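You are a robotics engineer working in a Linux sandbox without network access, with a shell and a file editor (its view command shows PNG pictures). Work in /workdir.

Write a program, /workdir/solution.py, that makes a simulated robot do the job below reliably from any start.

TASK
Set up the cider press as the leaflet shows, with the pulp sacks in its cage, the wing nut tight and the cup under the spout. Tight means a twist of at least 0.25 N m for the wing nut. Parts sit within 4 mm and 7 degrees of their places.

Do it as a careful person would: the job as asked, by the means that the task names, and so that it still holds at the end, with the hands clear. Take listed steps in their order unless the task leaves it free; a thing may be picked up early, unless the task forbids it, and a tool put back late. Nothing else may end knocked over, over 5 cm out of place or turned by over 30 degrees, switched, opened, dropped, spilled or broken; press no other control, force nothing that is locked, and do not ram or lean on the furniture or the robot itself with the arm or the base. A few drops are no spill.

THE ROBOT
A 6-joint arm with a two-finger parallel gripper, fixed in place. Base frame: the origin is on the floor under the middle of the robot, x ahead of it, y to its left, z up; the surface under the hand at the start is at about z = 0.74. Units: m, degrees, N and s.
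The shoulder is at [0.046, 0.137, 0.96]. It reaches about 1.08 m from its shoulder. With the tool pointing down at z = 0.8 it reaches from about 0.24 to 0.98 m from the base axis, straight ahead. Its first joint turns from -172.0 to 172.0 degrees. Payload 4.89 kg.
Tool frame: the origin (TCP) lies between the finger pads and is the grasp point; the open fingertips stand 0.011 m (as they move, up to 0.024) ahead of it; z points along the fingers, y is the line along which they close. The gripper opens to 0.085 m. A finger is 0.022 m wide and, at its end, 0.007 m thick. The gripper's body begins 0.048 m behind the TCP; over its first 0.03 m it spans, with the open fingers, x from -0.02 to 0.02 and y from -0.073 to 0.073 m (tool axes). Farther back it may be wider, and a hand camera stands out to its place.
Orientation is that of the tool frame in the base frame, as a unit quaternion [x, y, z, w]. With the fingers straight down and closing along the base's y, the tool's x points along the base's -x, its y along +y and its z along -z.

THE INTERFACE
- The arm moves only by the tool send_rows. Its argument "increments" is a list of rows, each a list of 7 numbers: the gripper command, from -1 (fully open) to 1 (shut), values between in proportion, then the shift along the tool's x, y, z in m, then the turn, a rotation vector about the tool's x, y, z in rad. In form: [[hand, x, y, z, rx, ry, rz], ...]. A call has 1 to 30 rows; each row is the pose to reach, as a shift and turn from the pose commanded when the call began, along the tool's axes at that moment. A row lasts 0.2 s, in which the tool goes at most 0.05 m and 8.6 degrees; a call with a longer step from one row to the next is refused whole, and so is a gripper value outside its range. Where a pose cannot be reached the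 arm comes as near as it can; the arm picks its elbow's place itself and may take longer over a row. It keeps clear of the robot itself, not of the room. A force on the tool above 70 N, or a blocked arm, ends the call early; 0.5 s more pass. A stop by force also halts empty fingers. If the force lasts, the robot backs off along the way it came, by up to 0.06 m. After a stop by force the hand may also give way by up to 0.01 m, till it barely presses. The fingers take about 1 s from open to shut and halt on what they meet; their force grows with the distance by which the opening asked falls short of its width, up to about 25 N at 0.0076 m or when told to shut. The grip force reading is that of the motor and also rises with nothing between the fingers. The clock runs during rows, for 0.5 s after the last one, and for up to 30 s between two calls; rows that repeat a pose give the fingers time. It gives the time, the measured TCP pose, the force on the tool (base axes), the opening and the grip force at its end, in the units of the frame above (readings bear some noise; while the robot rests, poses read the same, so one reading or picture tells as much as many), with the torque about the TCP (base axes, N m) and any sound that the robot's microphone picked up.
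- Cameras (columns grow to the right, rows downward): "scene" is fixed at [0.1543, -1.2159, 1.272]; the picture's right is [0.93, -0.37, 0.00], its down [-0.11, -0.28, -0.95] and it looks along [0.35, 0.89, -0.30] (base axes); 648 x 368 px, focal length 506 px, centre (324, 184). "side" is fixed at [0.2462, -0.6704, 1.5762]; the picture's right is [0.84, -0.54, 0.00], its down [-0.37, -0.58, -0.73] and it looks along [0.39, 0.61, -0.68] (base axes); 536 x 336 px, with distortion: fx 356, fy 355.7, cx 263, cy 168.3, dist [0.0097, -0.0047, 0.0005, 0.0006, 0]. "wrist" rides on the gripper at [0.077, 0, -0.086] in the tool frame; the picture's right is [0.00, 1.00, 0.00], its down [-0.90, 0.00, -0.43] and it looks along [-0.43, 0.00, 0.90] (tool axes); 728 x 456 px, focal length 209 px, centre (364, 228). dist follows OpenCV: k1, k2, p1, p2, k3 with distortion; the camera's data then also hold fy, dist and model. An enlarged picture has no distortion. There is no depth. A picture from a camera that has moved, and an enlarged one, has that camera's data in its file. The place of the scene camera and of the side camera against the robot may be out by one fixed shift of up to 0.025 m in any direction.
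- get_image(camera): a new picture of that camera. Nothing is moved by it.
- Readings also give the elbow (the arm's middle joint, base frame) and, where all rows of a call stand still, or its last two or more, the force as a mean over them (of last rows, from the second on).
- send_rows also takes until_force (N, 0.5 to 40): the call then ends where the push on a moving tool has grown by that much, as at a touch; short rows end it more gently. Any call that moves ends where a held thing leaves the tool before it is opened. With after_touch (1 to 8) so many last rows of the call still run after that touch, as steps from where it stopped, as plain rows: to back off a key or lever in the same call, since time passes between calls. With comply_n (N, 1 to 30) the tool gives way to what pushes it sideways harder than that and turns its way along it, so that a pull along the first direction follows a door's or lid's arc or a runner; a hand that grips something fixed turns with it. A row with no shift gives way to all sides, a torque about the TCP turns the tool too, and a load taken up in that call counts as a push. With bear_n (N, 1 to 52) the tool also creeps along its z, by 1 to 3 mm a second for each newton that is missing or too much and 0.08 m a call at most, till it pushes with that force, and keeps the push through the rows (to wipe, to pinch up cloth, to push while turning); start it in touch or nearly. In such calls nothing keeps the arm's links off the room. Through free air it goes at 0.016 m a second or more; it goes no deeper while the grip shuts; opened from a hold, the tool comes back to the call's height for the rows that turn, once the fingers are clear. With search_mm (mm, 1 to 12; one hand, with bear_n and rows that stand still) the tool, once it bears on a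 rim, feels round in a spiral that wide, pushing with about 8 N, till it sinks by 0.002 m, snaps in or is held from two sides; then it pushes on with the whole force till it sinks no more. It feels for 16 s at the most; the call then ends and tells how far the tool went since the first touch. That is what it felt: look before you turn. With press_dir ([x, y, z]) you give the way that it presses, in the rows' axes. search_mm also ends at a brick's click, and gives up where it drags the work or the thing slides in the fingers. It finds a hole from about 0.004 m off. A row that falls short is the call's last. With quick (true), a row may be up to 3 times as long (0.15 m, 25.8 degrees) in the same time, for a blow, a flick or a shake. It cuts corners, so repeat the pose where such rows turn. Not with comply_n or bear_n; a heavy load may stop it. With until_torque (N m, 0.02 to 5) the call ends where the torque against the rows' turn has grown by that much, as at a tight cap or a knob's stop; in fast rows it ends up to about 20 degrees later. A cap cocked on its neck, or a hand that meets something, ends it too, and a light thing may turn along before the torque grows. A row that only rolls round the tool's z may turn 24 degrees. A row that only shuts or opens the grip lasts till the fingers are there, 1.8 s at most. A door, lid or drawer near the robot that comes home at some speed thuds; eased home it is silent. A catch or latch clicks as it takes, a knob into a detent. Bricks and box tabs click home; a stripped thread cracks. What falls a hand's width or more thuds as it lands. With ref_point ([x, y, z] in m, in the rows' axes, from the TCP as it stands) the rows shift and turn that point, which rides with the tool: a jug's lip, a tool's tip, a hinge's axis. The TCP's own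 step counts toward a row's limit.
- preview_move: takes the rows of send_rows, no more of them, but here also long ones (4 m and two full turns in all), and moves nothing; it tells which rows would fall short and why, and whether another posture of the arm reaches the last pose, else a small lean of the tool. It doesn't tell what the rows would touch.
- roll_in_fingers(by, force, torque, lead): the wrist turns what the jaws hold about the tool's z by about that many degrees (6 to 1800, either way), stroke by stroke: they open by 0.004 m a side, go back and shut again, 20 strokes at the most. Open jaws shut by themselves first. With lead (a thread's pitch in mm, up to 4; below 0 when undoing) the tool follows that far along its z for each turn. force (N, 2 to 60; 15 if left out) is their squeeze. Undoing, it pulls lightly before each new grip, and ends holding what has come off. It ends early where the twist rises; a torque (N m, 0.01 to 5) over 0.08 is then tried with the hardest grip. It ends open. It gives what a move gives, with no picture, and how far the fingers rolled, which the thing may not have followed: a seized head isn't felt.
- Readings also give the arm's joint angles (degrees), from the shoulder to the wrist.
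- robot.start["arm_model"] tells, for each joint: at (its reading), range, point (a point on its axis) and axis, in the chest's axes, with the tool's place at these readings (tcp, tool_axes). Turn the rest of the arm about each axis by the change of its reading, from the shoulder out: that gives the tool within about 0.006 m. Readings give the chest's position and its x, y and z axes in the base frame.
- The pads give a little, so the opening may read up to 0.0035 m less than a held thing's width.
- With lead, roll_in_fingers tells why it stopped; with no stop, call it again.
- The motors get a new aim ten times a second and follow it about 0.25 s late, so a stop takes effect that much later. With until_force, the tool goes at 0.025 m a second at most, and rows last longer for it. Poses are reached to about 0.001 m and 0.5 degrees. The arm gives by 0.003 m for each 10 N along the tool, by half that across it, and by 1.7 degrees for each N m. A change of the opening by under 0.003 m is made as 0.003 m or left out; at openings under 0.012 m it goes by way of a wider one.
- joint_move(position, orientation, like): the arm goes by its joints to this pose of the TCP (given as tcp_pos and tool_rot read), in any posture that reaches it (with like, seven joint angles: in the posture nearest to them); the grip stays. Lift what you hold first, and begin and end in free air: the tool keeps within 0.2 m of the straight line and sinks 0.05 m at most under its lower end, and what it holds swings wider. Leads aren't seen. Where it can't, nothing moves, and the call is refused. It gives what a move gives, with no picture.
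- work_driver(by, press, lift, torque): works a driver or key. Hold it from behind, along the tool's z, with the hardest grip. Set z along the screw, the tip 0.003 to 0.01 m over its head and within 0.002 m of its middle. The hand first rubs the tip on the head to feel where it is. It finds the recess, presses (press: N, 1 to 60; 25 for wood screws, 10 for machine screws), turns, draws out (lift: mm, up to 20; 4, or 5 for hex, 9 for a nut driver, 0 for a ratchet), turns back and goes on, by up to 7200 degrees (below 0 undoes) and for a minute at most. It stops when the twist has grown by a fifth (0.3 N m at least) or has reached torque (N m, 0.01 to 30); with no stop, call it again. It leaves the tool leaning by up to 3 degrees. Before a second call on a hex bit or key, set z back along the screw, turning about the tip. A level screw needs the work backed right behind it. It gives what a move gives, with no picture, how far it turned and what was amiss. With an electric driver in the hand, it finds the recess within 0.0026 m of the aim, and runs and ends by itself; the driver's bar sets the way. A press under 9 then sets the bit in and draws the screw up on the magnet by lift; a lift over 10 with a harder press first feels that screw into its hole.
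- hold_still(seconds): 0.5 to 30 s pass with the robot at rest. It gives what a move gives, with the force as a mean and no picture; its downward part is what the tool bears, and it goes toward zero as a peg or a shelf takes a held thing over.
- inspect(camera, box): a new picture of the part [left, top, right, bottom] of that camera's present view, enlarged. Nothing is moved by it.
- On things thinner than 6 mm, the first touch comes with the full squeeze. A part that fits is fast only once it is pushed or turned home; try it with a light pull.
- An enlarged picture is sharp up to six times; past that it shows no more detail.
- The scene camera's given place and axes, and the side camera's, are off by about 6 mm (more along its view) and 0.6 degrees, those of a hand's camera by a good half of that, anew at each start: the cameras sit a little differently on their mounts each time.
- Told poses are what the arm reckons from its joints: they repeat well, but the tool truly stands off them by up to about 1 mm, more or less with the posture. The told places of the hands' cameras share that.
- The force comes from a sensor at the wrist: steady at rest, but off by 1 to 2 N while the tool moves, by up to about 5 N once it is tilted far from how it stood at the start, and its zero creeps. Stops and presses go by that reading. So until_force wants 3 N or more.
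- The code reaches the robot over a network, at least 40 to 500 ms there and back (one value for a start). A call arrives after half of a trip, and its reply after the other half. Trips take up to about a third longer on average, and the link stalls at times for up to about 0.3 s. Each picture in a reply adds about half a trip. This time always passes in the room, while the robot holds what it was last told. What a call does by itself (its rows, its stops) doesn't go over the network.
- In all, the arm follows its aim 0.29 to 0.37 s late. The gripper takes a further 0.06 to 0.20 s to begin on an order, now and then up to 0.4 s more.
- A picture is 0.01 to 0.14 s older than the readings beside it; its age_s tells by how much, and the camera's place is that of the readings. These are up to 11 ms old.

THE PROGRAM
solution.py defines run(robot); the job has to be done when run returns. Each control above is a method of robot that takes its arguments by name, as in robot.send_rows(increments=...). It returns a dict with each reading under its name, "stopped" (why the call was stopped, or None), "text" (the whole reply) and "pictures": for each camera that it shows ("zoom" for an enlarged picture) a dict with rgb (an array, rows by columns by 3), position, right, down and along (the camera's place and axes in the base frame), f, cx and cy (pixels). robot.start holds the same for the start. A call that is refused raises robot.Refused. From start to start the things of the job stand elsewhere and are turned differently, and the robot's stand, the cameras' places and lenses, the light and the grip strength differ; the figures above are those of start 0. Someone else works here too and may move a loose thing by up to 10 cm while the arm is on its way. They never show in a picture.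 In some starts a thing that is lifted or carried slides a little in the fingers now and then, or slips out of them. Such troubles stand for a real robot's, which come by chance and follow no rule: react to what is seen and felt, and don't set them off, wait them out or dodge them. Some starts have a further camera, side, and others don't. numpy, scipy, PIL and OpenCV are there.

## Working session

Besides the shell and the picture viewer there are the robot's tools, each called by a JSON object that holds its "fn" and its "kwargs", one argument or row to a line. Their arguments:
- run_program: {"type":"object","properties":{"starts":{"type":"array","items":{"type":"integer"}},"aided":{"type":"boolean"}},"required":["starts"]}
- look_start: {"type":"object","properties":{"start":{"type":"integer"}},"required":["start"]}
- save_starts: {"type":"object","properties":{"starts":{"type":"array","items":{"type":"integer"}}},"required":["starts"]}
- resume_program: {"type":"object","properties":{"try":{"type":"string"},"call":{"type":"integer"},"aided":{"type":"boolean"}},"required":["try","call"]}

Start 0 reads:
t: 0.0
tcp_pos: [0.5768, 0.1888, 1.0701]
tool_rot: [0.0, 1.0, 0.0, 0.001]
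force: [0.0, 0.0, 0.0]
wrist_torque: [0.0, 0.0, 0.0]
finger_gap: 0.0852
gripper_force: 0.1
joint angles: [6.0, 6.4, 0.0, 93.9, 100.4, 90.0, 6.0]
elbow: [0.1072, 0.0119, 1.3821]
chest position: [-0.0, -0.0001, 0.9601]
chest axes: [[1.0, -0.0004, 0.0], [0.0004, 1.0, 0.0], [0.0, 0.0, 1.0]]
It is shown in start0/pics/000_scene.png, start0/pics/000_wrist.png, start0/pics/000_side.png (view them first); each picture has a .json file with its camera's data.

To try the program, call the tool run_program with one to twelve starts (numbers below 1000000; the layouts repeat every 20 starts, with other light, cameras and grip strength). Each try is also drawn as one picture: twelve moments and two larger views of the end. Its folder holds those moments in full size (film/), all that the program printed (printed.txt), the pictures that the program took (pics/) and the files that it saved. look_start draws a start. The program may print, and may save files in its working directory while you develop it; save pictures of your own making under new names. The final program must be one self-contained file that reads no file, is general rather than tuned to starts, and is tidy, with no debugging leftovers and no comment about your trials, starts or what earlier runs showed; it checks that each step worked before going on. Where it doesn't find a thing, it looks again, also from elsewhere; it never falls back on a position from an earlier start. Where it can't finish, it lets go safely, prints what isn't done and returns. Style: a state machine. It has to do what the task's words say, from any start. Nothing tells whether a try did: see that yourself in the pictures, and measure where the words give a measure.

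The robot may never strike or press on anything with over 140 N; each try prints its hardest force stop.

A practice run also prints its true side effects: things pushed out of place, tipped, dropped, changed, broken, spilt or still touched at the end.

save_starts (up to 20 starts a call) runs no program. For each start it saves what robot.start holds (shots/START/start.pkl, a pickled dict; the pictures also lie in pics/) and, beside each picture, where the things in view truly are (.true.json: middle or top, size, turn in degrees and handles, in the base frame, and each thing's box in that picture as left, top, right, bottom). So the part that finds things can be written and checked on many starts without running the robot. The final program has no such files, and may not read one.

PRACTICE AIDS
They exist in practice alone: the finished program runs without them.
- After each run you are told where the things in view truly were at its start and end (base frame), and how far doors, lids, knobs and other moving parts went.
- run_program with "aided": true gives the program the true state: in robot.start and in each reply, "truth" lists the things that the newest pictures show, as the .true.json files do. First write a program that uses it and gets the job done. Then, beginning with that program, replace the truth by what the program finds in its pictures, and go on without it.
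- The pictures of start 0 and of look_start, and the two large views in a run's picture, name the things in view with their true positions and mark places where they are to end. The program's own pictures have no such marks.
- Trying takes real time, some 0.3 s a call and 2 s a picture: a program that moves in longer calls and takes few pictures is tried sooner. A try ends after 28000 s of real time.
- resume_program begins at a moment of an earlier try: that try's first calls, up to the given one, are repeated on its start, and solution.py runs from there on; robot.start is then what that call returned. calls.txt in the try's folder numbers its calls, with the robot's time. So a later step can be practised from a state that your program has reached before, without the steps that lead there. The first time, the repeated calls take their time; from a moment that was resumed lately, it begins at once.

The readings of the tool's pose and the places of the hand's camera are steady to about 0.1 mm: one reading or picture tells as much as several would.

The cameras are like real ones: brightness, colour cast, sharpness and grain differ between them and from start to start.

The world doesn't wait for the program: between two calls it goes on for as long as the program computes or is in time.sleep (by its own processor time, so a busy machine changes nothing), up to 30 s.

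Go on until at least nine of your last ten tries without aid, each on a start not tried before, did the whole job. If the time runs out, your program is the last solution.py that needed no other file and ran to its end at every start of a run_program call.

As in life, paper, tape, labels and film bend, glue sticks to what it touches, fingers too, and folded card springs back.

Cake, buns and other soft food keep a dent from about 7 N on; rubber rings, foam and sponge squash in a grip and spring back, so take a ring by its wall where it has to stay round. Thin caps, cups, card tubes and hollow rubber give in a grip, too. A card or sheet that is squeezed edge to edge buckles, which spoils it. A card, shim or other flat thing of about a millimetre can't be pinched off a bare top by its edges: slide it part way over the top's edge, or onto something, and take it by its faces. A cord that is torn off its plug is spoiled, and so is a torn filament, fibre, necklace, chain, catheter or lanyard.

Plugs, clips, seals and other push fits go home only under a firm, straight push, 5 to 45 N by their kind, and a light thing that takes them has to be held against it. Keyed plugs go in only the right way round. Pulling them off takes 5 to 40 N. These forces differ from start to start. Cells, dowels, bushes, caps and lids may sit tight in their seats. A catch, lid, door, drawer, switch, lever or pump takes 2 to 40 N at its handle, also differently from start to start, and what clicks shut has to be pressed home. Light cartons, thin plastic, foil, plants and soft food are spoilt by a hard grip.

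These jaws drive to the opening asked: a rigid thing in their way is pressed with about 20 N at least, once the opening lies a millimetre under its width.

```bash
cd /workdir; ls -laR . | head -50; nproc; free -g; python3 -V; cat start0/pics/*.json
```

```text
.:
total 16
drwxr-xr-x  4 agent agent 4096 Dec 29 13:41 .
drwxr-xr-x 22 root  root  4096 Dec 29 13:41 ..
drwxr-xr-x  2 agent agent 4096 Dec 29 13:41 pics
drwxr-xr-x  3 agent agent 4096 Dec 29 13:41 start0

./pics:
total 8
drwxr-xr-x 2 agent agent 4096 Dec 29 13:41 .
drwxr-xr-x 4 agent agent 4096 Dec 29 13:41 ..

./start0:
total 12
drwxr-xr-x 3 agent agent 4096 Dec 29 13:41 .
drwxr-xr-x 4 agent agent 4096 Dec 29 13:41 ..
drwxr-xr-x 2 agent agent 4096 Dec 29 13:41 pics

./start0/pics:
total 1288
drwxr-xr-x 2 agent agent   4096 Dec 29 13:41 .
drwxr-xr-x 3 agent agent   4096 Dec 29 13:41 ..
-rw-r--r-- 1 agent agent    197 Jan  1  1970 000_scene.json
-rw-r--r-- 1 agent agent 423199 Jan  1  1970 000_scene.png
-rw-r--r-- 1 agent agent    275 Jan  1  1970 000_side.json
-rw-r--r-- 1 agent agent 331311 Jan  1  1970 000_side.png
-rw-r--r-- 1 agent agent    194 Jan  1  1970 000_wrist.json
-rw-r--r-- 1 agent agent 537386 Jan  1  1970 000_wrist.png
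2
               total        used        free      shared  buff/cache   available
Mem:               3           0           3           0           0           3
Swap:              0           0           0
Python 3.13.15
{"position": [0.1543, -1.2159, 1.272], "right": [0.9286, -0.371, 0.0], "down": [-0.1118, -0.2799, -0.9535], "along": [0.3538, 0.8854, -0.3014], "f": 505.5, "cx": 324.0, "cy": 184.0, "age_s": 0.055}{"position": [0.2462, -0.6704, 1.5762], "right": [0.842, -0.5395, 0.0], "down": [-0.3693, -0.5764, -0.729], "along": [0.3933, 0.6138, -0.6845], "f": 356.0, "cx": 263.0, "cy": 168.3, "fy": 355.7, "dist": [0.0097, -0.0047, 0.0005, 0.0006, 0], "model": "radial", "age_s": 0.044}{"position": [0.4994, 0.1891, 1.1565], "right": [0.0005, 1.0, 0.002], "down": [0.9019, -0.0013, 0.4318], "along": [0.4318, 0.0016, -0.9019], "f": 209.0, "cx": 364.0, "cy": 228.0, "age_s": 0.026}
```

View /workdir/start0/pics/000_scene.png

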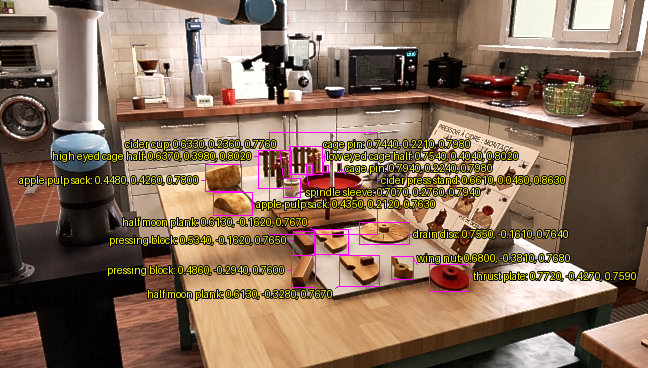

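View /workdir/start0/pics/000_wrist.png

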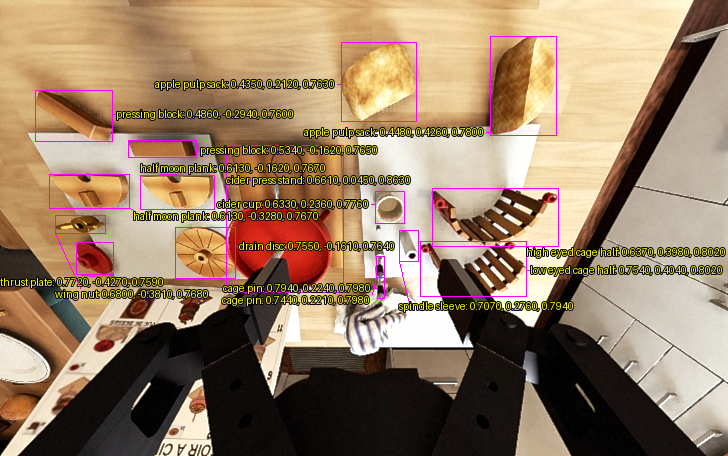

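View /workdir/start0/pics/000_side.png

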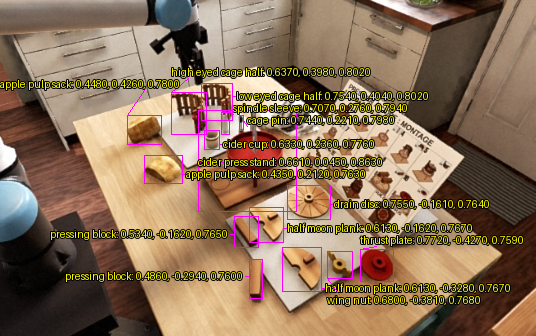

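{"fn": "save_starts", "kwargs": {
  "starts": [0,1,2,3,4,5,6,7,8,9,10,11,12,13,14,15,16,17,18,19]
}}

```text
shots/0: start.pkl, pics/000_scene.true.json, pics/000_wrist.true.json, pics/000_side.true.json
shots/1: start.pkl, pics/000_scene.true.json, pics/000_wrist.true.json, pics/000_side.true.json
shots/2: start.pkl, pics/000_scene.true.json, pics/000_wrist.true.json, pics/000_side.true.json
shots/3: start.pkl, pics/000_scene.true.json, pics/000_wrist.true.json, pics/000_side.true.json
shots/4: start.pkl, pics/000_scene.true.json, pics/000_wrist.true.json, pics/000_side.true.json
shots/5: start.pkl, pics/000_scene.true.json, pics/000_wrist.true.json, pics/000_side.true.json
shots/6: start.pkl, pics/000_scene.true.json, pics/000_wrist.true.json, pics/000_side.true.json
shots/7: start.pkl, pics/000_scene.true.json, pics/000_wrist.true.json, pics/000_side.true.json
shots/8: start.pkl, pics/000_scene.true.json, pics/000_wrist.true.json, pics/000_side.true.json
shots/9: start.pkl, pics/000_scene.true.json, pics/000_wrist.true.json, pics/000_side.true.json
shots/10: start.pkl, pics/000_scene.true.json, pics/000_wrist.true.json, pics/000_side.true.json
shots/11: start.pkl, pics/000_scene.true.json, pics/000_wrist.true.json, pics/000_side.true.json
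shots/12: start.pkl, pics/000_scene.true.json, pics/000_wrist.true.json, pics/000_side.true.json
shots/13: start.pkl, pics/000_scene.true.json, pics/000_wrist.true.json, pics/000_side.true.json
shots/14: start.pkl, pics/000_scene.true.json, pics/000_wrist.true.json, pics/000_side.true.json
shots/15: start.pkl, pics/000_scene.true.json, pics/000_wrist.true.json, pics/000_side.true.json
shots/16: start.pkl, pics/000_scene.true.json, pics/000_wrist.true.json, pics/000_side.true.json
shots/17: start.pkl, pics/000_scene.true.json, pics/000_wrist.true.json, pics/000_side.true.json
shots/18: start.pkl, pics/000_scene.true.json, pics/000_wrist.true.json, pics/000_side.true.json
shots/19: start.pkl, pics/000_scene.true.json, pics/000_wrist.true.json, pics/000_side.true.json
```

```bash
cd /workdir; ls -R shots/0; cat shots/0/pics/000_wrist.true.json; echo; python3 -c "
import pickle
d=pickle.load(open('shots/0/start.pkl','rb'))
for k,v in d.items():
    if k=='pictures':
        for c,p in v.items(): print(c,{a:(b if a!='rgb' else b.shape) for a,b in p.items()})
    else: print(k,':',v)
"; pip list 2>/dev/null
```

```text
shots/0:
pics
start.pkl

shots/0/pics:
000_scene.json
000_scene.png
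000_scene.true.json
000_side.json
000_side.png
000_side.true.json
000_wrist.json
000_wrist.png
000_wrist.true.json
{"time_s": 0.0, "things": [{"name": "cider press stand", "centre": [0.661, 0.045, 0.863], "size": [0.2, 0.26, 0.247], "yaw": -91.0, "tilt": 0, "foot_top_z": [0.74, 0.987], "box": [226, 145, 343, 292]}, {"name": "drain disc", "centre": [0.755, -0.161, 0.764], "size": [0.129, 0.129, 0.024], "yaw": -90.0, "tilt": 0, "foot_top_z": [0.752, 0.776], "box": [175, 227, 235, 278]}, {"name": "spindle sleeve", "centre": [0.707, 0.276, 0.794], "size": [0.022, 0.022, 0.084], "yaw": 112.0, "tilt": 0, "foot_top_z": [0.752, 0.836], "box": [399, 230, 418, 261]}, {"name": "low eyed cage half", "centre": [0.754, 0.404, 0.802], "size": [0.19, 0.084, 0.1], "yaw": -87.0, "tilt": 0, "foot_top_z": [0.752, 0.852], "box": [420, 241, 526, 296]}, {"name": "high eyed cage half", "centre": [0.637, 0.398, 0.802], "size": [0.19, 0.084, 0.1], "yaw": -87.0, "tilt": 0, "foot_top_z": [0.752, 0.852], "box": [432, 188, 558, 246]}, {"name": "cage pin", "centre": [0.794, 0.224, 0.798], "size": [0.014, 0.014, 0.092], "yaw": -87.0, "tilt": 2, "foot_top_z": [0.752, 0.844], "box": [377, 277, 384, 298]}, {"name": "apple pulp sack", "centre": [0.448, 0.426, 0.78], "size": [0.113, 0.046, 0.07], "yaw": 3.0, "tilt": 11, "foot_top_z": [0.735, 0.826], "box": [490, 36, 556, 135]}, {"name": "half moon plank", "centre": [0.613, -0.162, 0.767], "size": [0.127, 0.063, 0.03], "yaw": -90.0, "tilt": 0, "foot_top_z": [0.752, 0.782], "box": [140, 175, 214, 209]}, {"name": "pressing block", "centre": [0.534, -0.162, 0.765], "size": [0.026, 0.09, 0.026], "yaw": 0.0, "tilt": 0, "foot_top_z": [0.752, 0.778], "box": [128, 140, 196, 157]}, {"name": "cage pin", "centre": [0.744, 0.221, 0.798], "size": [0.014, 0.014, 0.092], "yaw":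 -87.0, "tilt": 2, "foot_top_z": [0.752, 0.844], "box": [376, 256, 384, 277]}, {"name": "apple pulp sack", "centre": [0.435, 0.212, 0.763], "size": [0.113, 0.046, 0.07], "yaw": -65.0, "tilt": 90, "foot_top_z": [0.74, 0.786], "box": [341, 42, 416, 121]}, {"name": "half moon plank", "centre": [0.613, -0.328, 0.767], "size": [0.127, 0.063, 0.03], "yaw": -90.0, "tilt": 0, "foot_top_z": [0.752, 0.782], "box": [49, 174, 129, 208]}, {"name": "pressing block", "centre": [0.486, -0.294, 0.76], "size": [0.026, 0.09, 0.026], "yaw": -36.0, "tilt": 12, "foot_top_z": [0.74, 0.781], "box": [35, 90, 112, 141]}, {"name": "thrust plate", "centre": [0.772, -0.427, 0.759], "size": [0.084, 0.08, 0.022], "yaw": -54.0, "tilt": 11, "foot_top_z": [0.737, 0.781], "box": [76, 242, 113, 274]}, {"name": "cider cup", "centre": [0.633, 0.236, 0.776], "size": [0.052, 0.049, 0.048], "yaw": 19.0, "tilt": 0, "foot_top_z": [0.752, 0.8], "box": [375, 191, 404, 223]}, {"name": "wing nut", "centre": [0.68, -0.381, 0.768], "size": [0.083, 0.032, 0.032], "yaw": 91.0, "tilt": 0, "foot_top_z": [0.752, 0.784], "box": [55, 215, 105, 233]}]}
stopped : None
text : t: 0.0
tcp_pos: [0.5768, 0.1888, 1.0701]
tool_rot: [0.0, 1.0, 0.0, 0.001]
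force: [0.0, 0.0, 0.0]
wrist_torque: [0.0, 0.0, 0.0]
finger_gap: 0.0852
gripper_force: 0.1
joint angles: [6.0, 6.4, 0.0, 93.9, 100.4, 90.0, 6.0]
elbow: [0.1072, 0.0119, 1.3821]
chest position: [-0.0, -0.0001, 0.9601]
chest axes: [[1.0, -0.0004, 0.0], [0.0004, 1.0, 0.0], [0.0, 0.0, 1.0]]
t : 0.0
tcp_pos : [0.5768, 0.1888, 1.0701]
tool_rot : [0.0, 1.0, 0.0, 0.001]
force : [0.0, 0.0, 0.0]
wrist_torque : [0.0, 0.0, 0.0]
finger_gap : 0.0852
gripper_force : 0.1
joint angles : [6.0, 6.4, 0.0, 93.9, 100.4, 90.0, 6.0]
elbow : [0.1072, 0.0119, 1.3821]
chest position : [-0.0, -0.0001, 0.9601]
chest axes : [[1.0, -0.0004, 0.0], [0.0004, 1.0, 0.0], [0.0, 0.0, 1.0]]
scene {'position': array([ 0.1543, -1.2159,  1.272 ]), 'right': array([ 0.9286, -0.371 ,  0.    ]), 'down': array([-0.1118, -0.2799, -0.9535]), 'along': array([ 0.3538,  0.8854, -0.3014]), 'f': 505.5, 'cx': 324.0, 'cy': 184.0, 'age_s': 0.055, 'rgb': (368, 648, 3)}
wrist {'position': array([0.4994, 0.1891, 1.1565]), 'right': array([5.e-04, 1.e+00, 2.e-03]), 'down': array([ 0.9019, -0.0013,  0.4318]), 'along': array([ 0.4318,  0.0016, -0.9019]), 'f': 209.0, 'cx': 364.0, 'cy': 228.0, 'age_s': 0.026, 'rgb': (456, 728, 3)}
side {'position': array([ 0.2462, -0.6704,  1.5762]), 'right': array([ 0.842 , -0.5395,  0.    ]), 'down': array([-0.3693, -0.5764, -0.729 ]), 'along': array([ 0.3933,  0.6138, -0.6845]), 'f': 356.0, 'cx': 263.0, 'cy': 168.3, 'fy': 355.7, 'dist': array([ 0.0097, -0.0047,  0.0005,  0.0006,  0.    ]), 'model': 'radial', 'age_s': 0.044, 'rgb': (336, 536, 3)}
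arm_model : {'at': [6.0, 6.43, 0.0, 93.91, 100.41, 89.99, 6.02], 'range': [[-170.0, 170.0], [-95.0, 112.0], [0.0, 0.0], [2.0, 164.0], [-66.0, 273.0], [-170.0, 170.0], [-175.0, 175.0]], 'point': [[0.06, 0.0, 0.0], [0.0456, 0.1372, 0.0], [0.0456, 0.1372, 0.0], [0.1066, 0.0119, 0.4223], [0.4901, 0.0523, 0.352], [0.4769, 0.1786, 0.352], [0.5764, 0.189, 0.2521]], 'axis': [[0.0, 0.0, 1.0], [-0.1045, 0.9945, 0.0], [0.0, 0.0, 0.0], [-0.1045, 0.9945, 0.0], [0.1045, -0.9945, 0.0], [-0.9945, -0.1045, -0.0013], [0.0013, 0.0003, -1.0]], 'slides': [False, False, False, False, False, False, False], 'tcp': [0.5766, 0.1891, 0.11], 'tool_axes': [[-1.0, 0.0003, -0.0013], [0.0003, 1.0, 0.0003], [0.0013, 0.0003, -1.0]]}
```

```bash
cd /workdir; mkdir -p v; python3 -c "
import cv2,numpy as np
for c in ['scene','wrist']:
  for k in range(2):
    ims=[cv2.resize(cv2.imread(f'shots/{s}/pics/000_{c}.png'),(640,380)) for s in range(k*10,k*10+10)]
    ims+= [ims[0]*0]*2
    cv2.imwrite(f'v/{c}{k}.png',np.vstack([np.hstack(ims[i*3:i*3+3]) for i in range(4)]))
"
```

```text
(no output)
```

View /workdir/v/scene0.png

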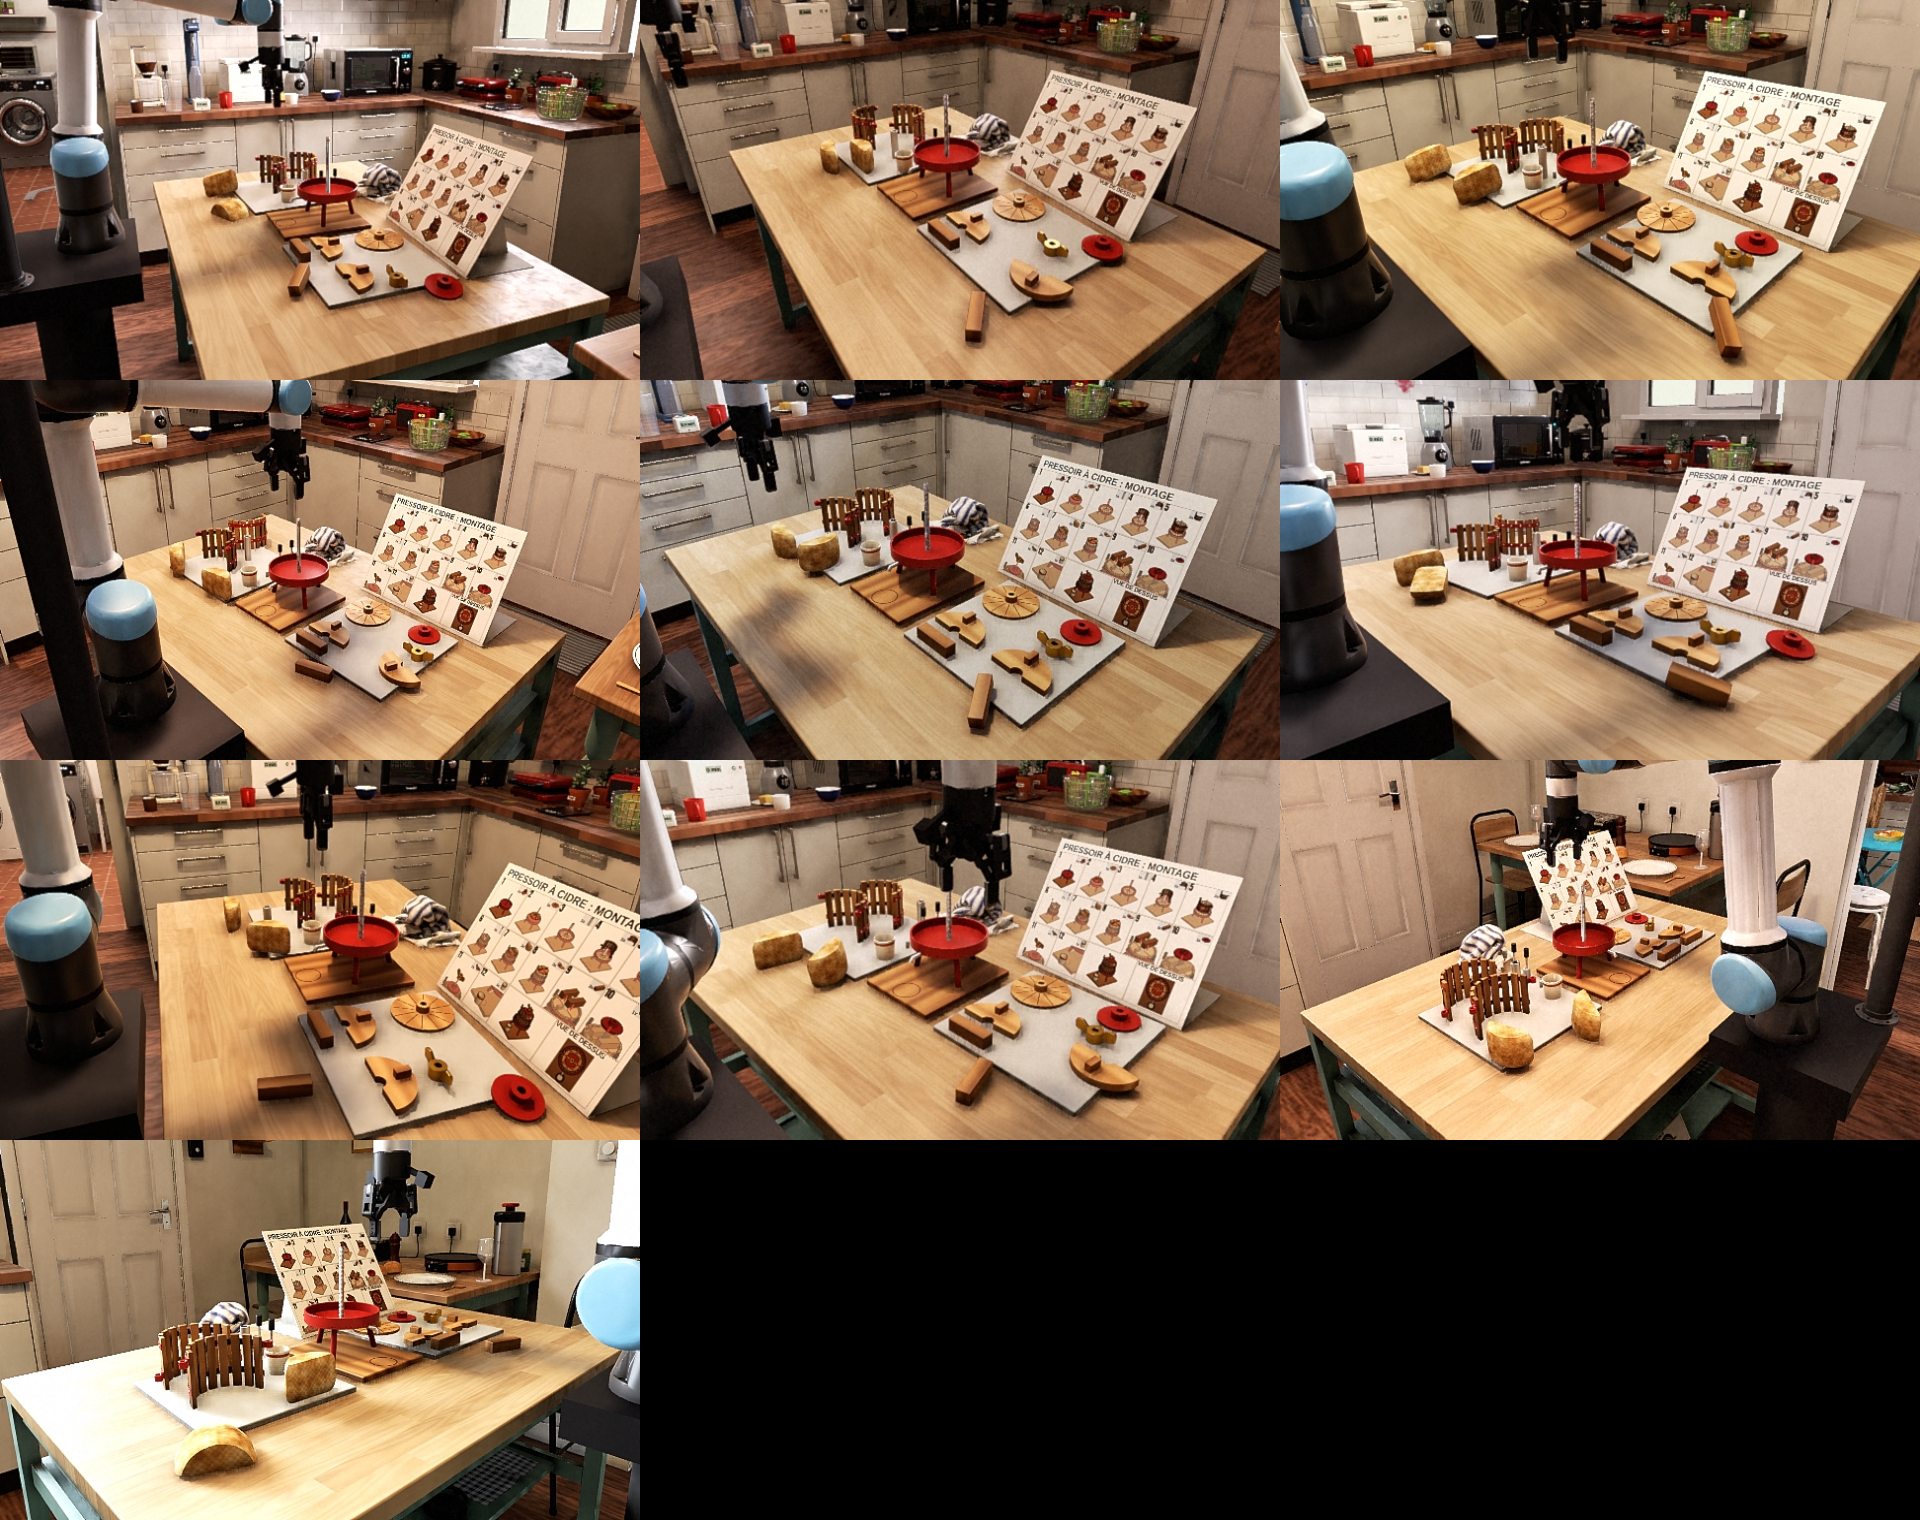

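View /workdir/v/wrist0.png

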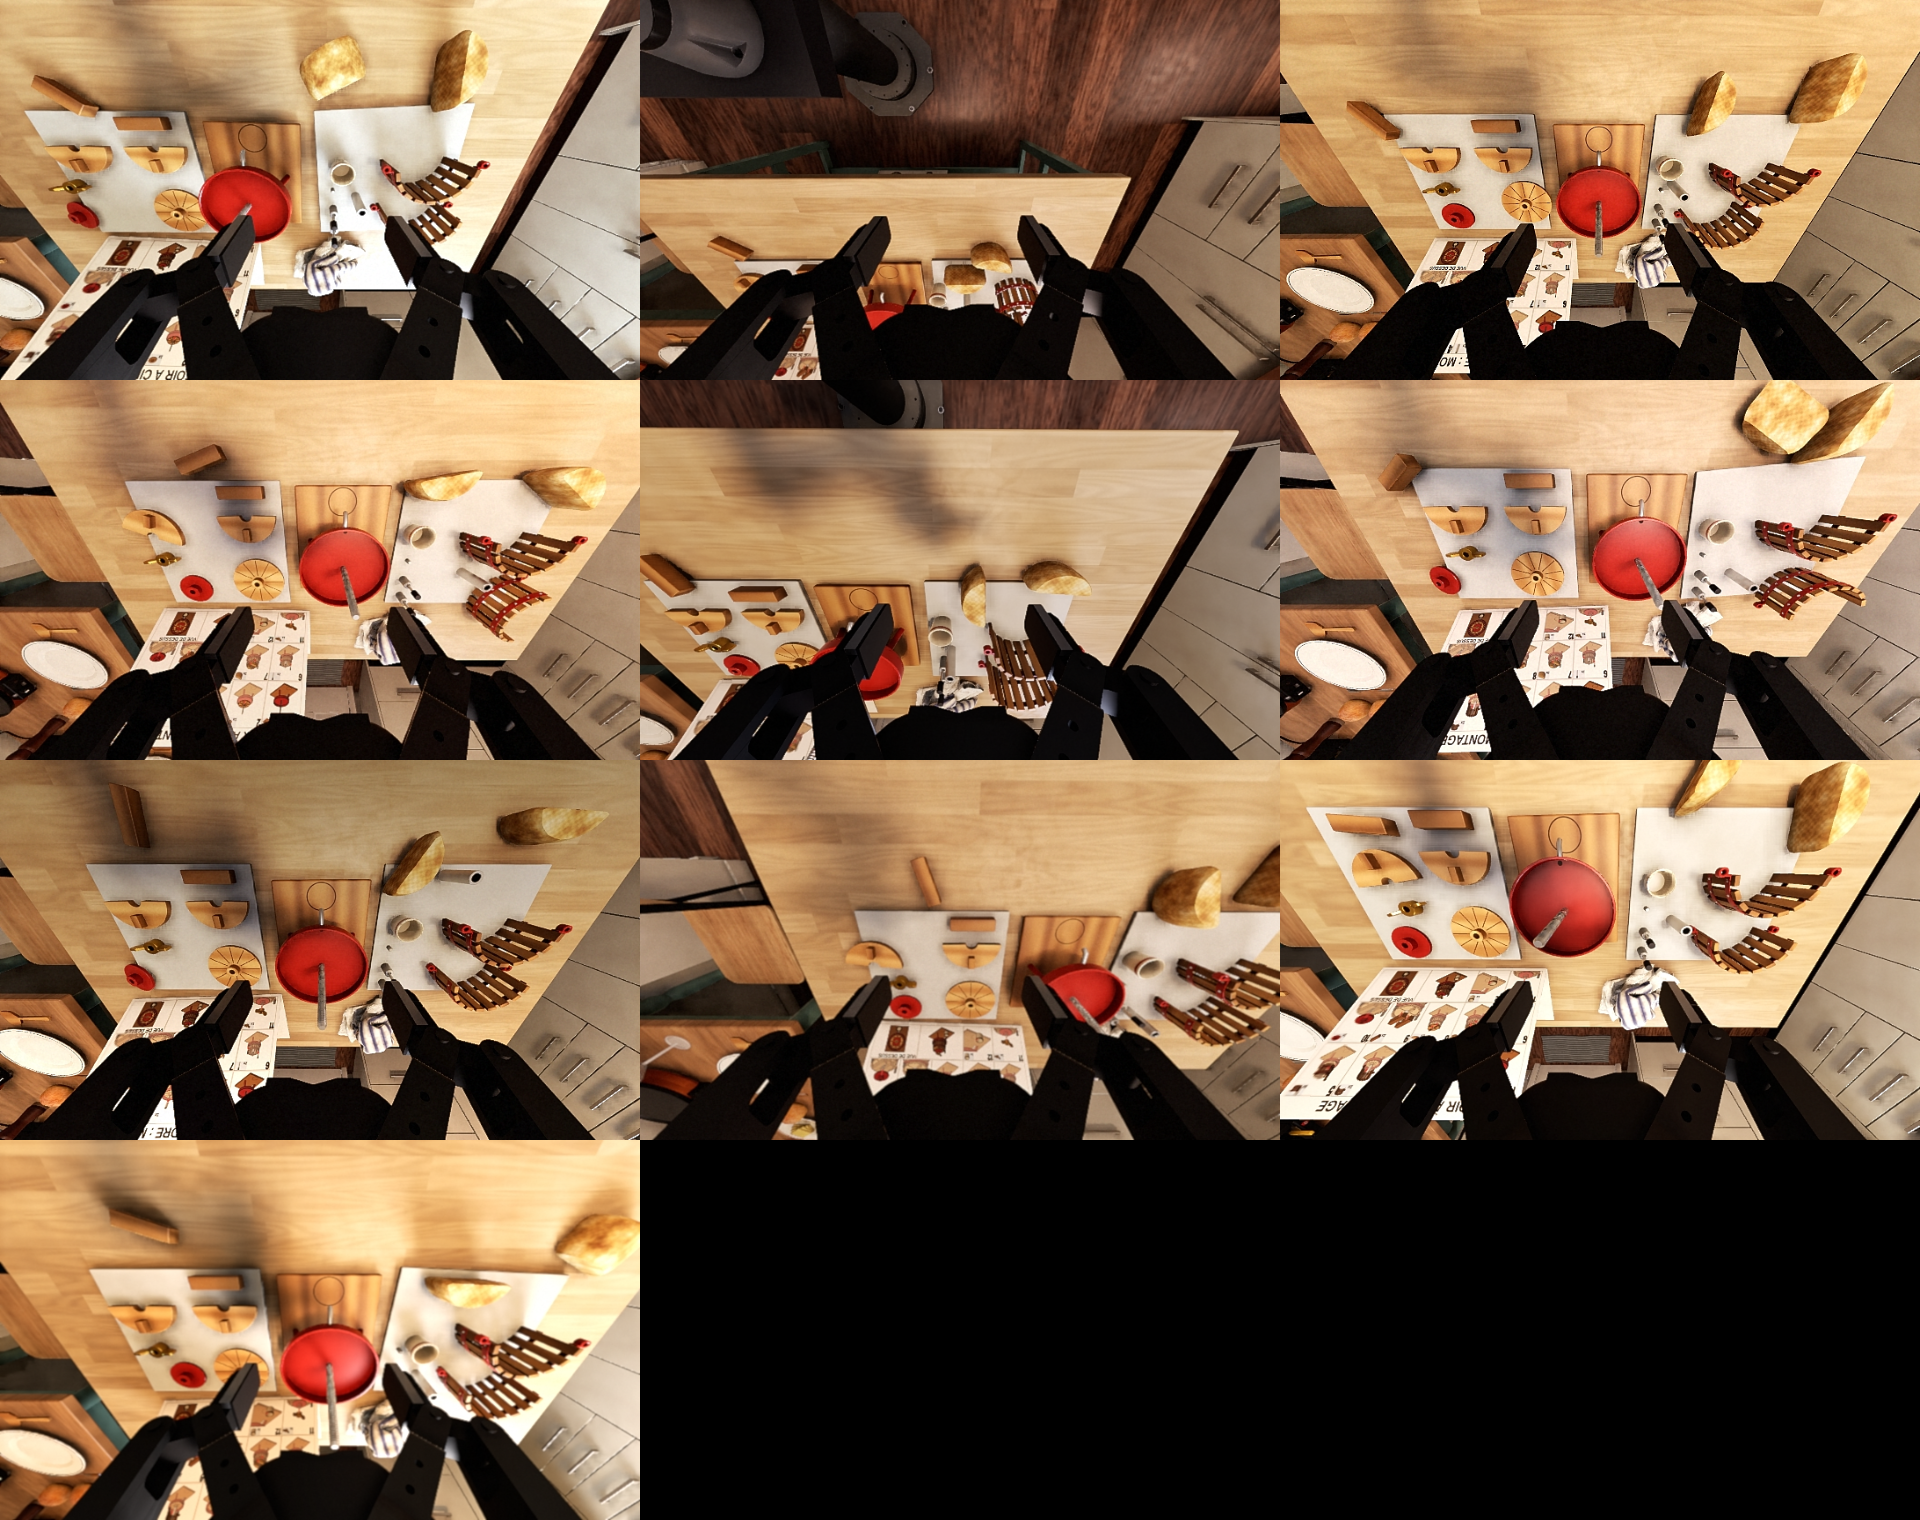

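```bash
cd /workdir; cat > base.py <<'EOF'
import numpy as np, cv2
from scipy.spatial.transform import Rotation as Rot

def down_rot(yaw_deg=0.0):
    return Rot.from_euler('z', yaw_deg, degrees=True) * Rot.from_quat([0, 1, 0, 0])

class Arm:
    def __init__(s, robot):
        s.r = robot; s.last = robot.start
        s.p = np.array(s.last['tcp_pos']); s.R = Rot.from_quat(s.last['tool_rot']); s.g = -1.0
    def move(s, p, R=None, g=None, step=0.04, **kw):
        p = np.array(p, float); R = s.R if R is None else R
        if g is not None: s.g = g
        rv = (s.R.inv() * R).as_rotvec(); d = s.R.inv().apply(p - s.p)
        n = max(1, int(np.ceil(max(np.linalg.norm(d) / step, np.degrees(np.linalg.norm(rv)) / 8))))
        assert n <= 30
        rows = [[s.g, *(d * (i + 1) / n), *(rv * (i + 1) / n)] for i in range(n)]
        s.last = s.r.send_rows(increments=[[float(x) for x in r] for r in rows], **kw)
        s.p, s.R = p, R
        return s.last
def save(name, pic):
    cv2.imwrite(name + '.png', pic['rgb'][..., ::-1])
EOF
cat base.py > solution.py; cat >> solution.py <<'EOF'
import time
def run(robot):
    a = Arm(robot)
    t=time.time()
    r = robot.inspect(camera='scene', box=[400,70,590,260]); print(r['text'], list(r.keys()), {k:{a:(b if a!='rgb' else b.shape) for a,b in v.items()} for k,v in r['pictures'].items()}, time.time()-t)
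    r = a.move([0.55,-0.2,1.1]); print(r['text'], list(r.keys()), list(r['pictures']), time.time()-t)
    R = Rot.from_euler('y',-40,degrees=True)*down_rot(0)
    r = a.move([0.72,-0.2,1.02], R); print(r['text'], time.time()-t)
    r = robot.get_image(camera='wrist'); print(r['text'], time.time()-t)
    r = a.move([0.55,-0.2,1.1], down_rot(180-10)); print(r['text'])
    R = Rot.from_euler('y',-75,degrees=True)*down_rot(180)
    r = a.move([0.68,-0.2,0.95], R); print(r['text'])
    r = robot.get_image(camera='wrist')
    for b in [[150,20,370,160],[350,20,570,160],[150,140,370,280],[350,140,570,280]]:
        r = robot.inspect(camera='wrist', box=b); print(r['text'], time.time()-t)
EOF
```

```text
(no output)
```

{"fn": "run_program", "kwargs": {
  "starts": [4],
  "aided": true
}}

```text
start 4: the program ran to its end; ended at 15 s after 11 calls; force stops 0; side effects: none; picture: runs/002_start4/film.png
truly, at the start (base frame, m): cider press stand middle [0.65, 0.095, 0.863], turned -90.0 degrees; drain disc middle [0.755, -0.11, 0.764], turned -90.0 degrees; spindle sleeve middle [0.712, 0.28, 0.794], turned 2.0 degrees; low eyed cage half middle [0.769, 0.44, 0.802], turned -90.0 degrees; high eyed cage half middle [0.652, 0.44, 0.802], turned -90.0 degrees; cage pin middle [0.8, 0.258, 0.798], turned -90.0 degrees; apple pulp sack middle [0.484, 0.484, 0.775], turned 85.0 degrees; half moon plank middle [0.614, -0.112, 0.767], turned -90.0 degrees; pressing block middle [0.534, -0.112, 0.765], turned 0.0 degrees; cage pin middle [0.75, 0.258, 0.798], turned -90.0 degrees; apple pulp sack middle [0.524, 0.324, 0.787], turned -176.0 degrees; half moon plank middle [0.614, -0.278, 0.767], turned -90.0 degrees; pressing block middle [0.492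, -0.281, 0.762], turned 124.0 degrees; thrust plate middle [0.78, -0.28, 0.763], turned -90.0 degrees; cider cup middle [0.625, 0.26, 0.776], turned -90.0 degrees; wing nut middle [0.69, -0.28, 0.768], turned -90.0 degrees
truly, at the end (base frame, m): cider press stand middle [0.65, 0.095, 0.863], turned -90.0 degrees; drain disc middle [0.755, -0.11, 0.764], turned -90.0 degrees; spindle sleeve middle [0.712, 0.28, 0.794], turned 2.0 degrees; low eyed cage half middle [0.769, 0.44, 0.802], turned -90.0 degrees; high eyed cage half middle [0.652, 0.44, 0.802], turned -90.0 degrees; cage pin middle [0.8, 0.258, 0.798], turned -90.0 degrees; apple pulp sack middle [0.484, 0.484, 0.775], turned 85.0 degrees; half moon plank middle [0.614, -0.112, 0.767], turned -90.0 degrees; pressing block middle [0.534, -0.112, 0.765], turned 0.0 degrees; cage pin middle [0.75, 0.258, 0.798], turned -90.0 degrees; apple pulp sack middle [0.524, 0.324, 0.787], turned -176.0 degrees; half moon plank middle [0.614, -0.278, 0.767], turned -90.0 degrees; pressing block middle [0.492, -0.281, 0.762], turned 124.0 degrees; thrust plate middle [0.78, -0.28, 0.763], turned -90.0 degrees; cider cup middle [0.625, 0.26, 0.776], turned -90.0 degrees; wing nut middle [0.69, -0.28, 0.768], turned -90.0 degrees
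': 20.5, 'cy': 220.8, 'age_s': 0.042, 'rgb': (368, 648, 3)}} 0.6096489429473877
t: 3.8
tcp_pos: [0.5491, -0.2003, 1.1006]
tool_rot: [-0.001, 1.0, 0.002, -0.002]
force: [0.8, 0.8, -0.8]
wrist_torque: [-0.14, 0.12, 0.01]
finger_gap: 0.0852
gripper_force: 0.0
joint angles: [-37.0, 3.0, 0.0, 93.0, 95.8, 90.0, -37.0]
elbow: [0.082, -0.0079, 1.384]
joints allow a turn about the tool's z of: [210.0, -130.0]
chest position: [-0.0001, -0.0001, 0.9599]
chest axes: [[1.0, -0.0001, 0.0], [0.0001, 1.0, 0.0], [0.0, 0.0, 1.0]] ['stopped', 'text', 't', 'tcp_pos', 'tool_rot', 'force', 'wrist_torque', 'finger_gap', 'gripper_force', 'joint angles', 'elbow', "joints allow a turn about the tool's z of", 'chest position', 'chest axes', 'truth', 'pictures'] [] 3.895332098007202
t: 5.9
tcp_pos: [0.7187, -0.1998, 1.0208]
tool_rot: [0.002, 0.941, -0.001, 0.34]
force: [-0.4, 2.0, -1.2]
wrist_torque: [-0.18, -0.17, -0.18]
finger_gap: 0.0852
gripper_force: 0.1
joint angles: [-35.9, 15.9, 0.0, 107.9, 157.7, 68.1, -28.9]
elbow: [0.158, -0.0631, 1.3691]
joints allow a turn about the tool's z of: [200.0, -140.0]
chest position: [-0.0001, 0.0, 0.9599]
chest axes: [[1.0, 0.0, 0.0], [0.0, 1.0, 0.0], [0.0, 0.0, 1.0]] 5.692894697189331
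taken 6.899551630020142
t: 10.5
tcp_pos: [0.5861, -0.1989, 1.0835]
tool_rot: [0.92, -0.377, 0.001, -0.105]
force: [0.5, 0.5, -1.0]
wrist_torque: [-0.03, 0.06, 0.04]
finger_gap: 0.0852
gripper_force: 0.1
joint angles: [-39.6, 7.9, 0.0, 90.1, 94.6, 78.5, -175.3]
elbow: [0.1101, -0.032, 1.3812]
out of reach, approached as far as the arm can: row 18 (row 18: joint 6 at its end (1 is at the shoulder); short by 0.007 m and 6.0 degrees)
joints allow a turn about the tool's z of: [350.0, 0.0]
chest position: [-0.0001, 0.0, 0.9599]
chest axes: [[1.0, 0.0, 0.0], [0.0, 1.0, 0.0], [0.0, 0.0, 1.0]]
t: 13.4
tcp_pos: [0.7054, -0.2435, 0.931]
tool_rot: [0.749, -0.3, 0.583, 0.096]
force: [0.3, 1.5, -2.0]
wrist_torque: [-0.21, -0.23, -0.17]
finger_gap: 0.0852
gripper_force: 0.0
joint angles: [-32.2, 41.7, 0.0, 118.6, 232.8, 89.0, -167.9]
elbow: [0.3031, -0.145, 1.278]
joints allow a turn about the tool's z of: [340.0, 0.0]
chest position: [-0.0001, 0.0, 0.9599]
chest axes: [[1.0, 0.0, 0.0], [0.0, 1.0, 0.0], [0.0, 0.0, 1.0]]
3.26 times; it has an f, cx and cy of its own 13.911066770553589
3.26 times; it has an f, cx and cy of its own 14.526729583740234
3.26 times; it has an f, cx and cy of its own 15.136793613433838
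3.26 times; it has an f, cx and cy of its own 15.665480613708496
```

```bash
cd /workdir; ls runs/002_start4 runs/002_start4/*/; cat runs/002_start4/calls.txt; head -c 1200 runs/002_start4/printed.txt
```

```text
runs/002_start4:
calls.txt
film
film.png
pics
printed.txt
solution.py

runs/002_start4/film/:
00_0s.png
01_0s.png
02_6s.png
03_6s.png
04_6s.png
05_6s.png
06_13s.png
07_13s.png
08_13s.png
09_13s.png
10_15s.png
11_15s.png

runs/002_start4/pics/:
000_scene.json
000_scene.png
000_side.json
000_side.png
000_wrist.json
000_wrist.png
001_zoom.json
001_zoom.png
005_wrist.json
005_wrist.png
009_wrist.json
009_wrist.png
010_zoom.json
010_zoom.png
011_zoom.json
011_zoom.png
012_zoom.json
012_zoom.png
013_zoom.json
013_zoom.png
1 0.1 s inspect
2 3.8 s send_rows
3 5.9 s send_rows
4 6.0 s get_image
5 10.5 s send_rows
6 13.4 s send_rows
7 13.5 s get_image
8 13.8 s inspect
9 14.0 s inspect
10 14.2 s inspect
11 14.4 s inspect
1.94 times; it has an f, cx and cy of its own ['stopped', 'text', '1.94 times; it has an f, cx and cy of its own', 'truth', 'pictures'] {'zoom': {'position': array([ 0.0833, -0.6705,  1.3134]), 'right': array([ 0.7451, -0.667 ,  0.    ]), 'down': array([-0.3142, -0.351 , -0.8821]), 'along': array([ 0.5883,  0.6572, -0.4711]), 'f': 900.1, 'cx': 20.5, 'cy': 220.8, 'age_s': 0.042, 'rgb': (368, 648, 3)}} 0.6096489429473877
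t: 3.8
tcp_pos: [0.5491, -0.2003, 1.1006]
tool_rot: [-0.001, 1.0, 0.002, -0.002]
force: [0.8, 0.8, -0.8]
wrist_torque: [-0.14, 0.12, 0.01]
finger_gap: 0.0852
gripper_force: 0.0
joint angles: [-37.0, 3.0, 0.0, 93.0, 95.8, 90.0, -37.0]
elbow: [0.082, -0.0079, 1.384]
joints allow a turn about the tool's z of: [210.0, -130.0]
chest position: [-0.0001, -0.0001, 0.9599]
chest axes: [[1.0, -0.0001, 0.0], [0.0001, 1.0, 0.0], [0.0, 0.0, 1.0]] ['stopped', 'text', 't', 'tcp_pos', 'tool_rot', 'force', 'wrist_torque', 'finger_gap', 'gripper_force', 'joint angles', 'elbow', "joints allow a turn about the tool's z of", 'chest position', 'chest axes', 'truth', 'pictures'] [] 3.895332098007202
t: 5.9
tcp_pos: [0.7187, -0.1998, 1.0208]
tool_rot: [0.002, 0.941, -0.001, 0.34]
force: [-0
```

View /workdir/runs/002_start4/film.png

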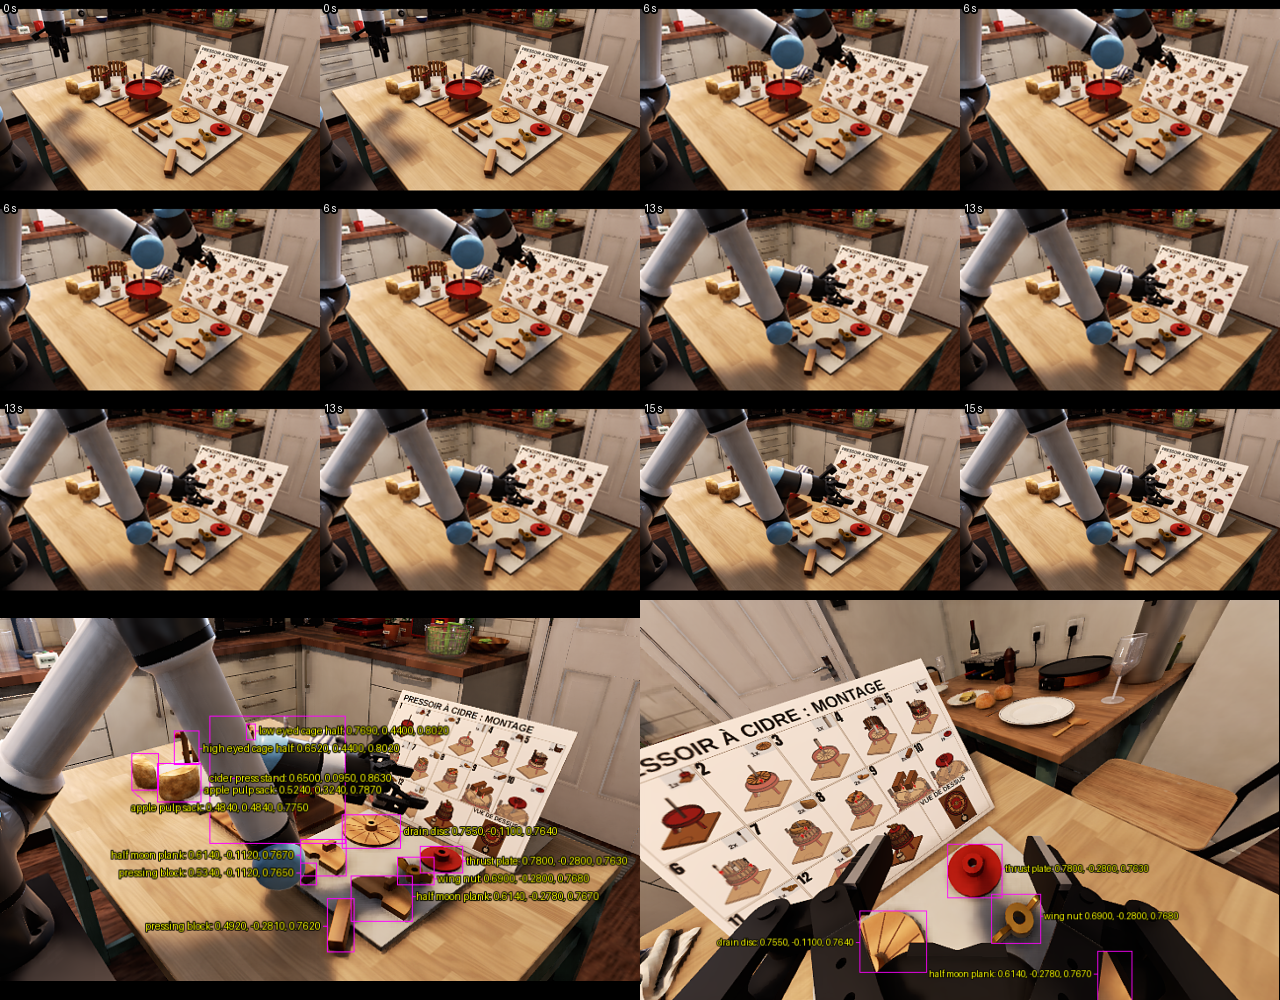

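```bash
cd /workdir; cat base.py > solution.py; cat >> solution.py <<'EOF'
def run(robot):
    a = Arm(robot)
    r = a.move([0.55,-0.1,1.1])
    R = Rot.from_euler('y',-15,degrees=True)*down_rot(0)
    r = a.move([0.74,-0.17,1.13], R)
    R = Rot.from_euler('y',-35,degrees=True)*down_rot(0)
    r = a.move([0.78,-0.17,1.10], R)
    r = robot.get_image(camera='wrist')
    for y in range(85,260,55):
        for x in range(370,560,100):
            r = robot.inspect(camera='scene', box=[x,y,x+108,y+61])
EOF
```

```text
(no output)
```

{"fn": "run_program", "kwargs": {
  "starts": [4]
}}

```text
start 4: the program ran to its end; ended at 9 s after 12 calls; force stops 0; side effects: none; picture: runs/003_start4/film.png
truly, at the start (base frame, m): cider press stand middle [0.65, 0.095, 0.863], turned -90.0 degrees; drain disc middle [0.755, -0.11, 0.764], turned -90.0 degrees; spindle sleeve middle [0.712, 0.28, 0.794], turned 2.0 degrees; low eyed cage half middle [0.769, 0.44, 0.802], turned -90.0 degrees; high eyed cage half middle [0.652, 0.44, 0.802], turned -90.0 degrees; cage pin middle [0.8, 0.258, 0.798], turned -90.0 degrees; apple pulp sack middle [0.484, 0.484, 0.775], turned 85.0 degrees; half moon plank middle [0.614, -0.112, 0.767], turned -90.0 degrees; pressing block middle [0.534, -0.112, 0.765], turned 0.0 degrees; cage pin middle [0.75, 0.258, 0.798], turned -90.0 degrees; apple pulp sack middle [0.524, 0.324, 0.787], turned -176.0 degrees; half moon plank middle [0.614, -0.278, 0.767], turned -90.0 degrees; pressing block middle [0.492, -0.281, 0.762], turned 124.0 degrees; thrust plate middle [0.78, -0.28, 0.763], turned -90.0 degrees; cider cup middle [0.625, 0.26, 0.776], turned -90.0 degrees; wing nut middle [0.69, -0.28, 0.768],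 turned -90.0 degrees
truly, at the end (base frame, m): cider press stand middle [0.65, 0.095, 0.863], turned -90.0 degrees; drain disc middle [0.755, -0.11, 0.764], turned -90.0 degrees; spindle sleeve middle [0.712, 0.28, 0.794], turned 2.0 degrees; low eyed cage half middle [0.769, 0.44, 0.802], turned -90.0 degrees; high eyed cage half middle [0.652, 0.44, 0.802], turned -90.0 degrees; cage pin middle [0.8, 0.258, 0.798], turned -90.0 degrees; apple pulp sack middle [0.484, 0.484, 0.775], turned 85.0 degrees; half moon plank middle [0.614, -0.112, 0.767], turned -90.0 degrees; pressing block middle [0.534, -0.112, 0.765], turned 0.0 degrees; cage pin middle [0.75, 0.258, 0.798], turned -90.0 degrees; apple pulp sack middle [0.524, 0.324, 0.787], turned -176.0 degrees; half moon plank middle [0.614, -0.278, 0.767], turned -90.0 degrees; pressing block middle [0.492, -0.281, 0.762], turned 124.0 degrees; thrust plate middle [0.78, -0.28, 0.763], turned -90.0 degrees; cider cup middle [0.625, 0.26, 0.776], turned -90.0 degrees; wing nut middle [0.69, -0.28, 0.768], turned -90.0 degrees
```

```bash
cd /workdir; ls runs/003_start4/pics/; python3 -c "
import cv2,numpy as np,glob
f=sorted(glob.glob('runs/003_start4/pics/*zoom.png'))
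ims=[cv2.imread(x) for x in f]
cv2.imwrite('v/a.png',np.vstack([np.hstack([ims[2*i][:330,:600],ims[2*i+1][:330]]) for i in range(4)]))
"
```

```text
000_scene.json
000_scene.png
000_side.json
000_side.png
000_wrist.json
000_wrist.png
005_wrist.json
005_wrist.png
006_zoom.json
006_zoom.png
007_zoom.json
007_zoom.png
008_zoom.json
008_zoom.png
009_zoom.json
009_zoom.png
010_zoom.json
010_zoom.png
011_zoom.json
011_zoom.png
012_zoom.json
012_zoom.png
013_zoom.json
013_zoom.png
```

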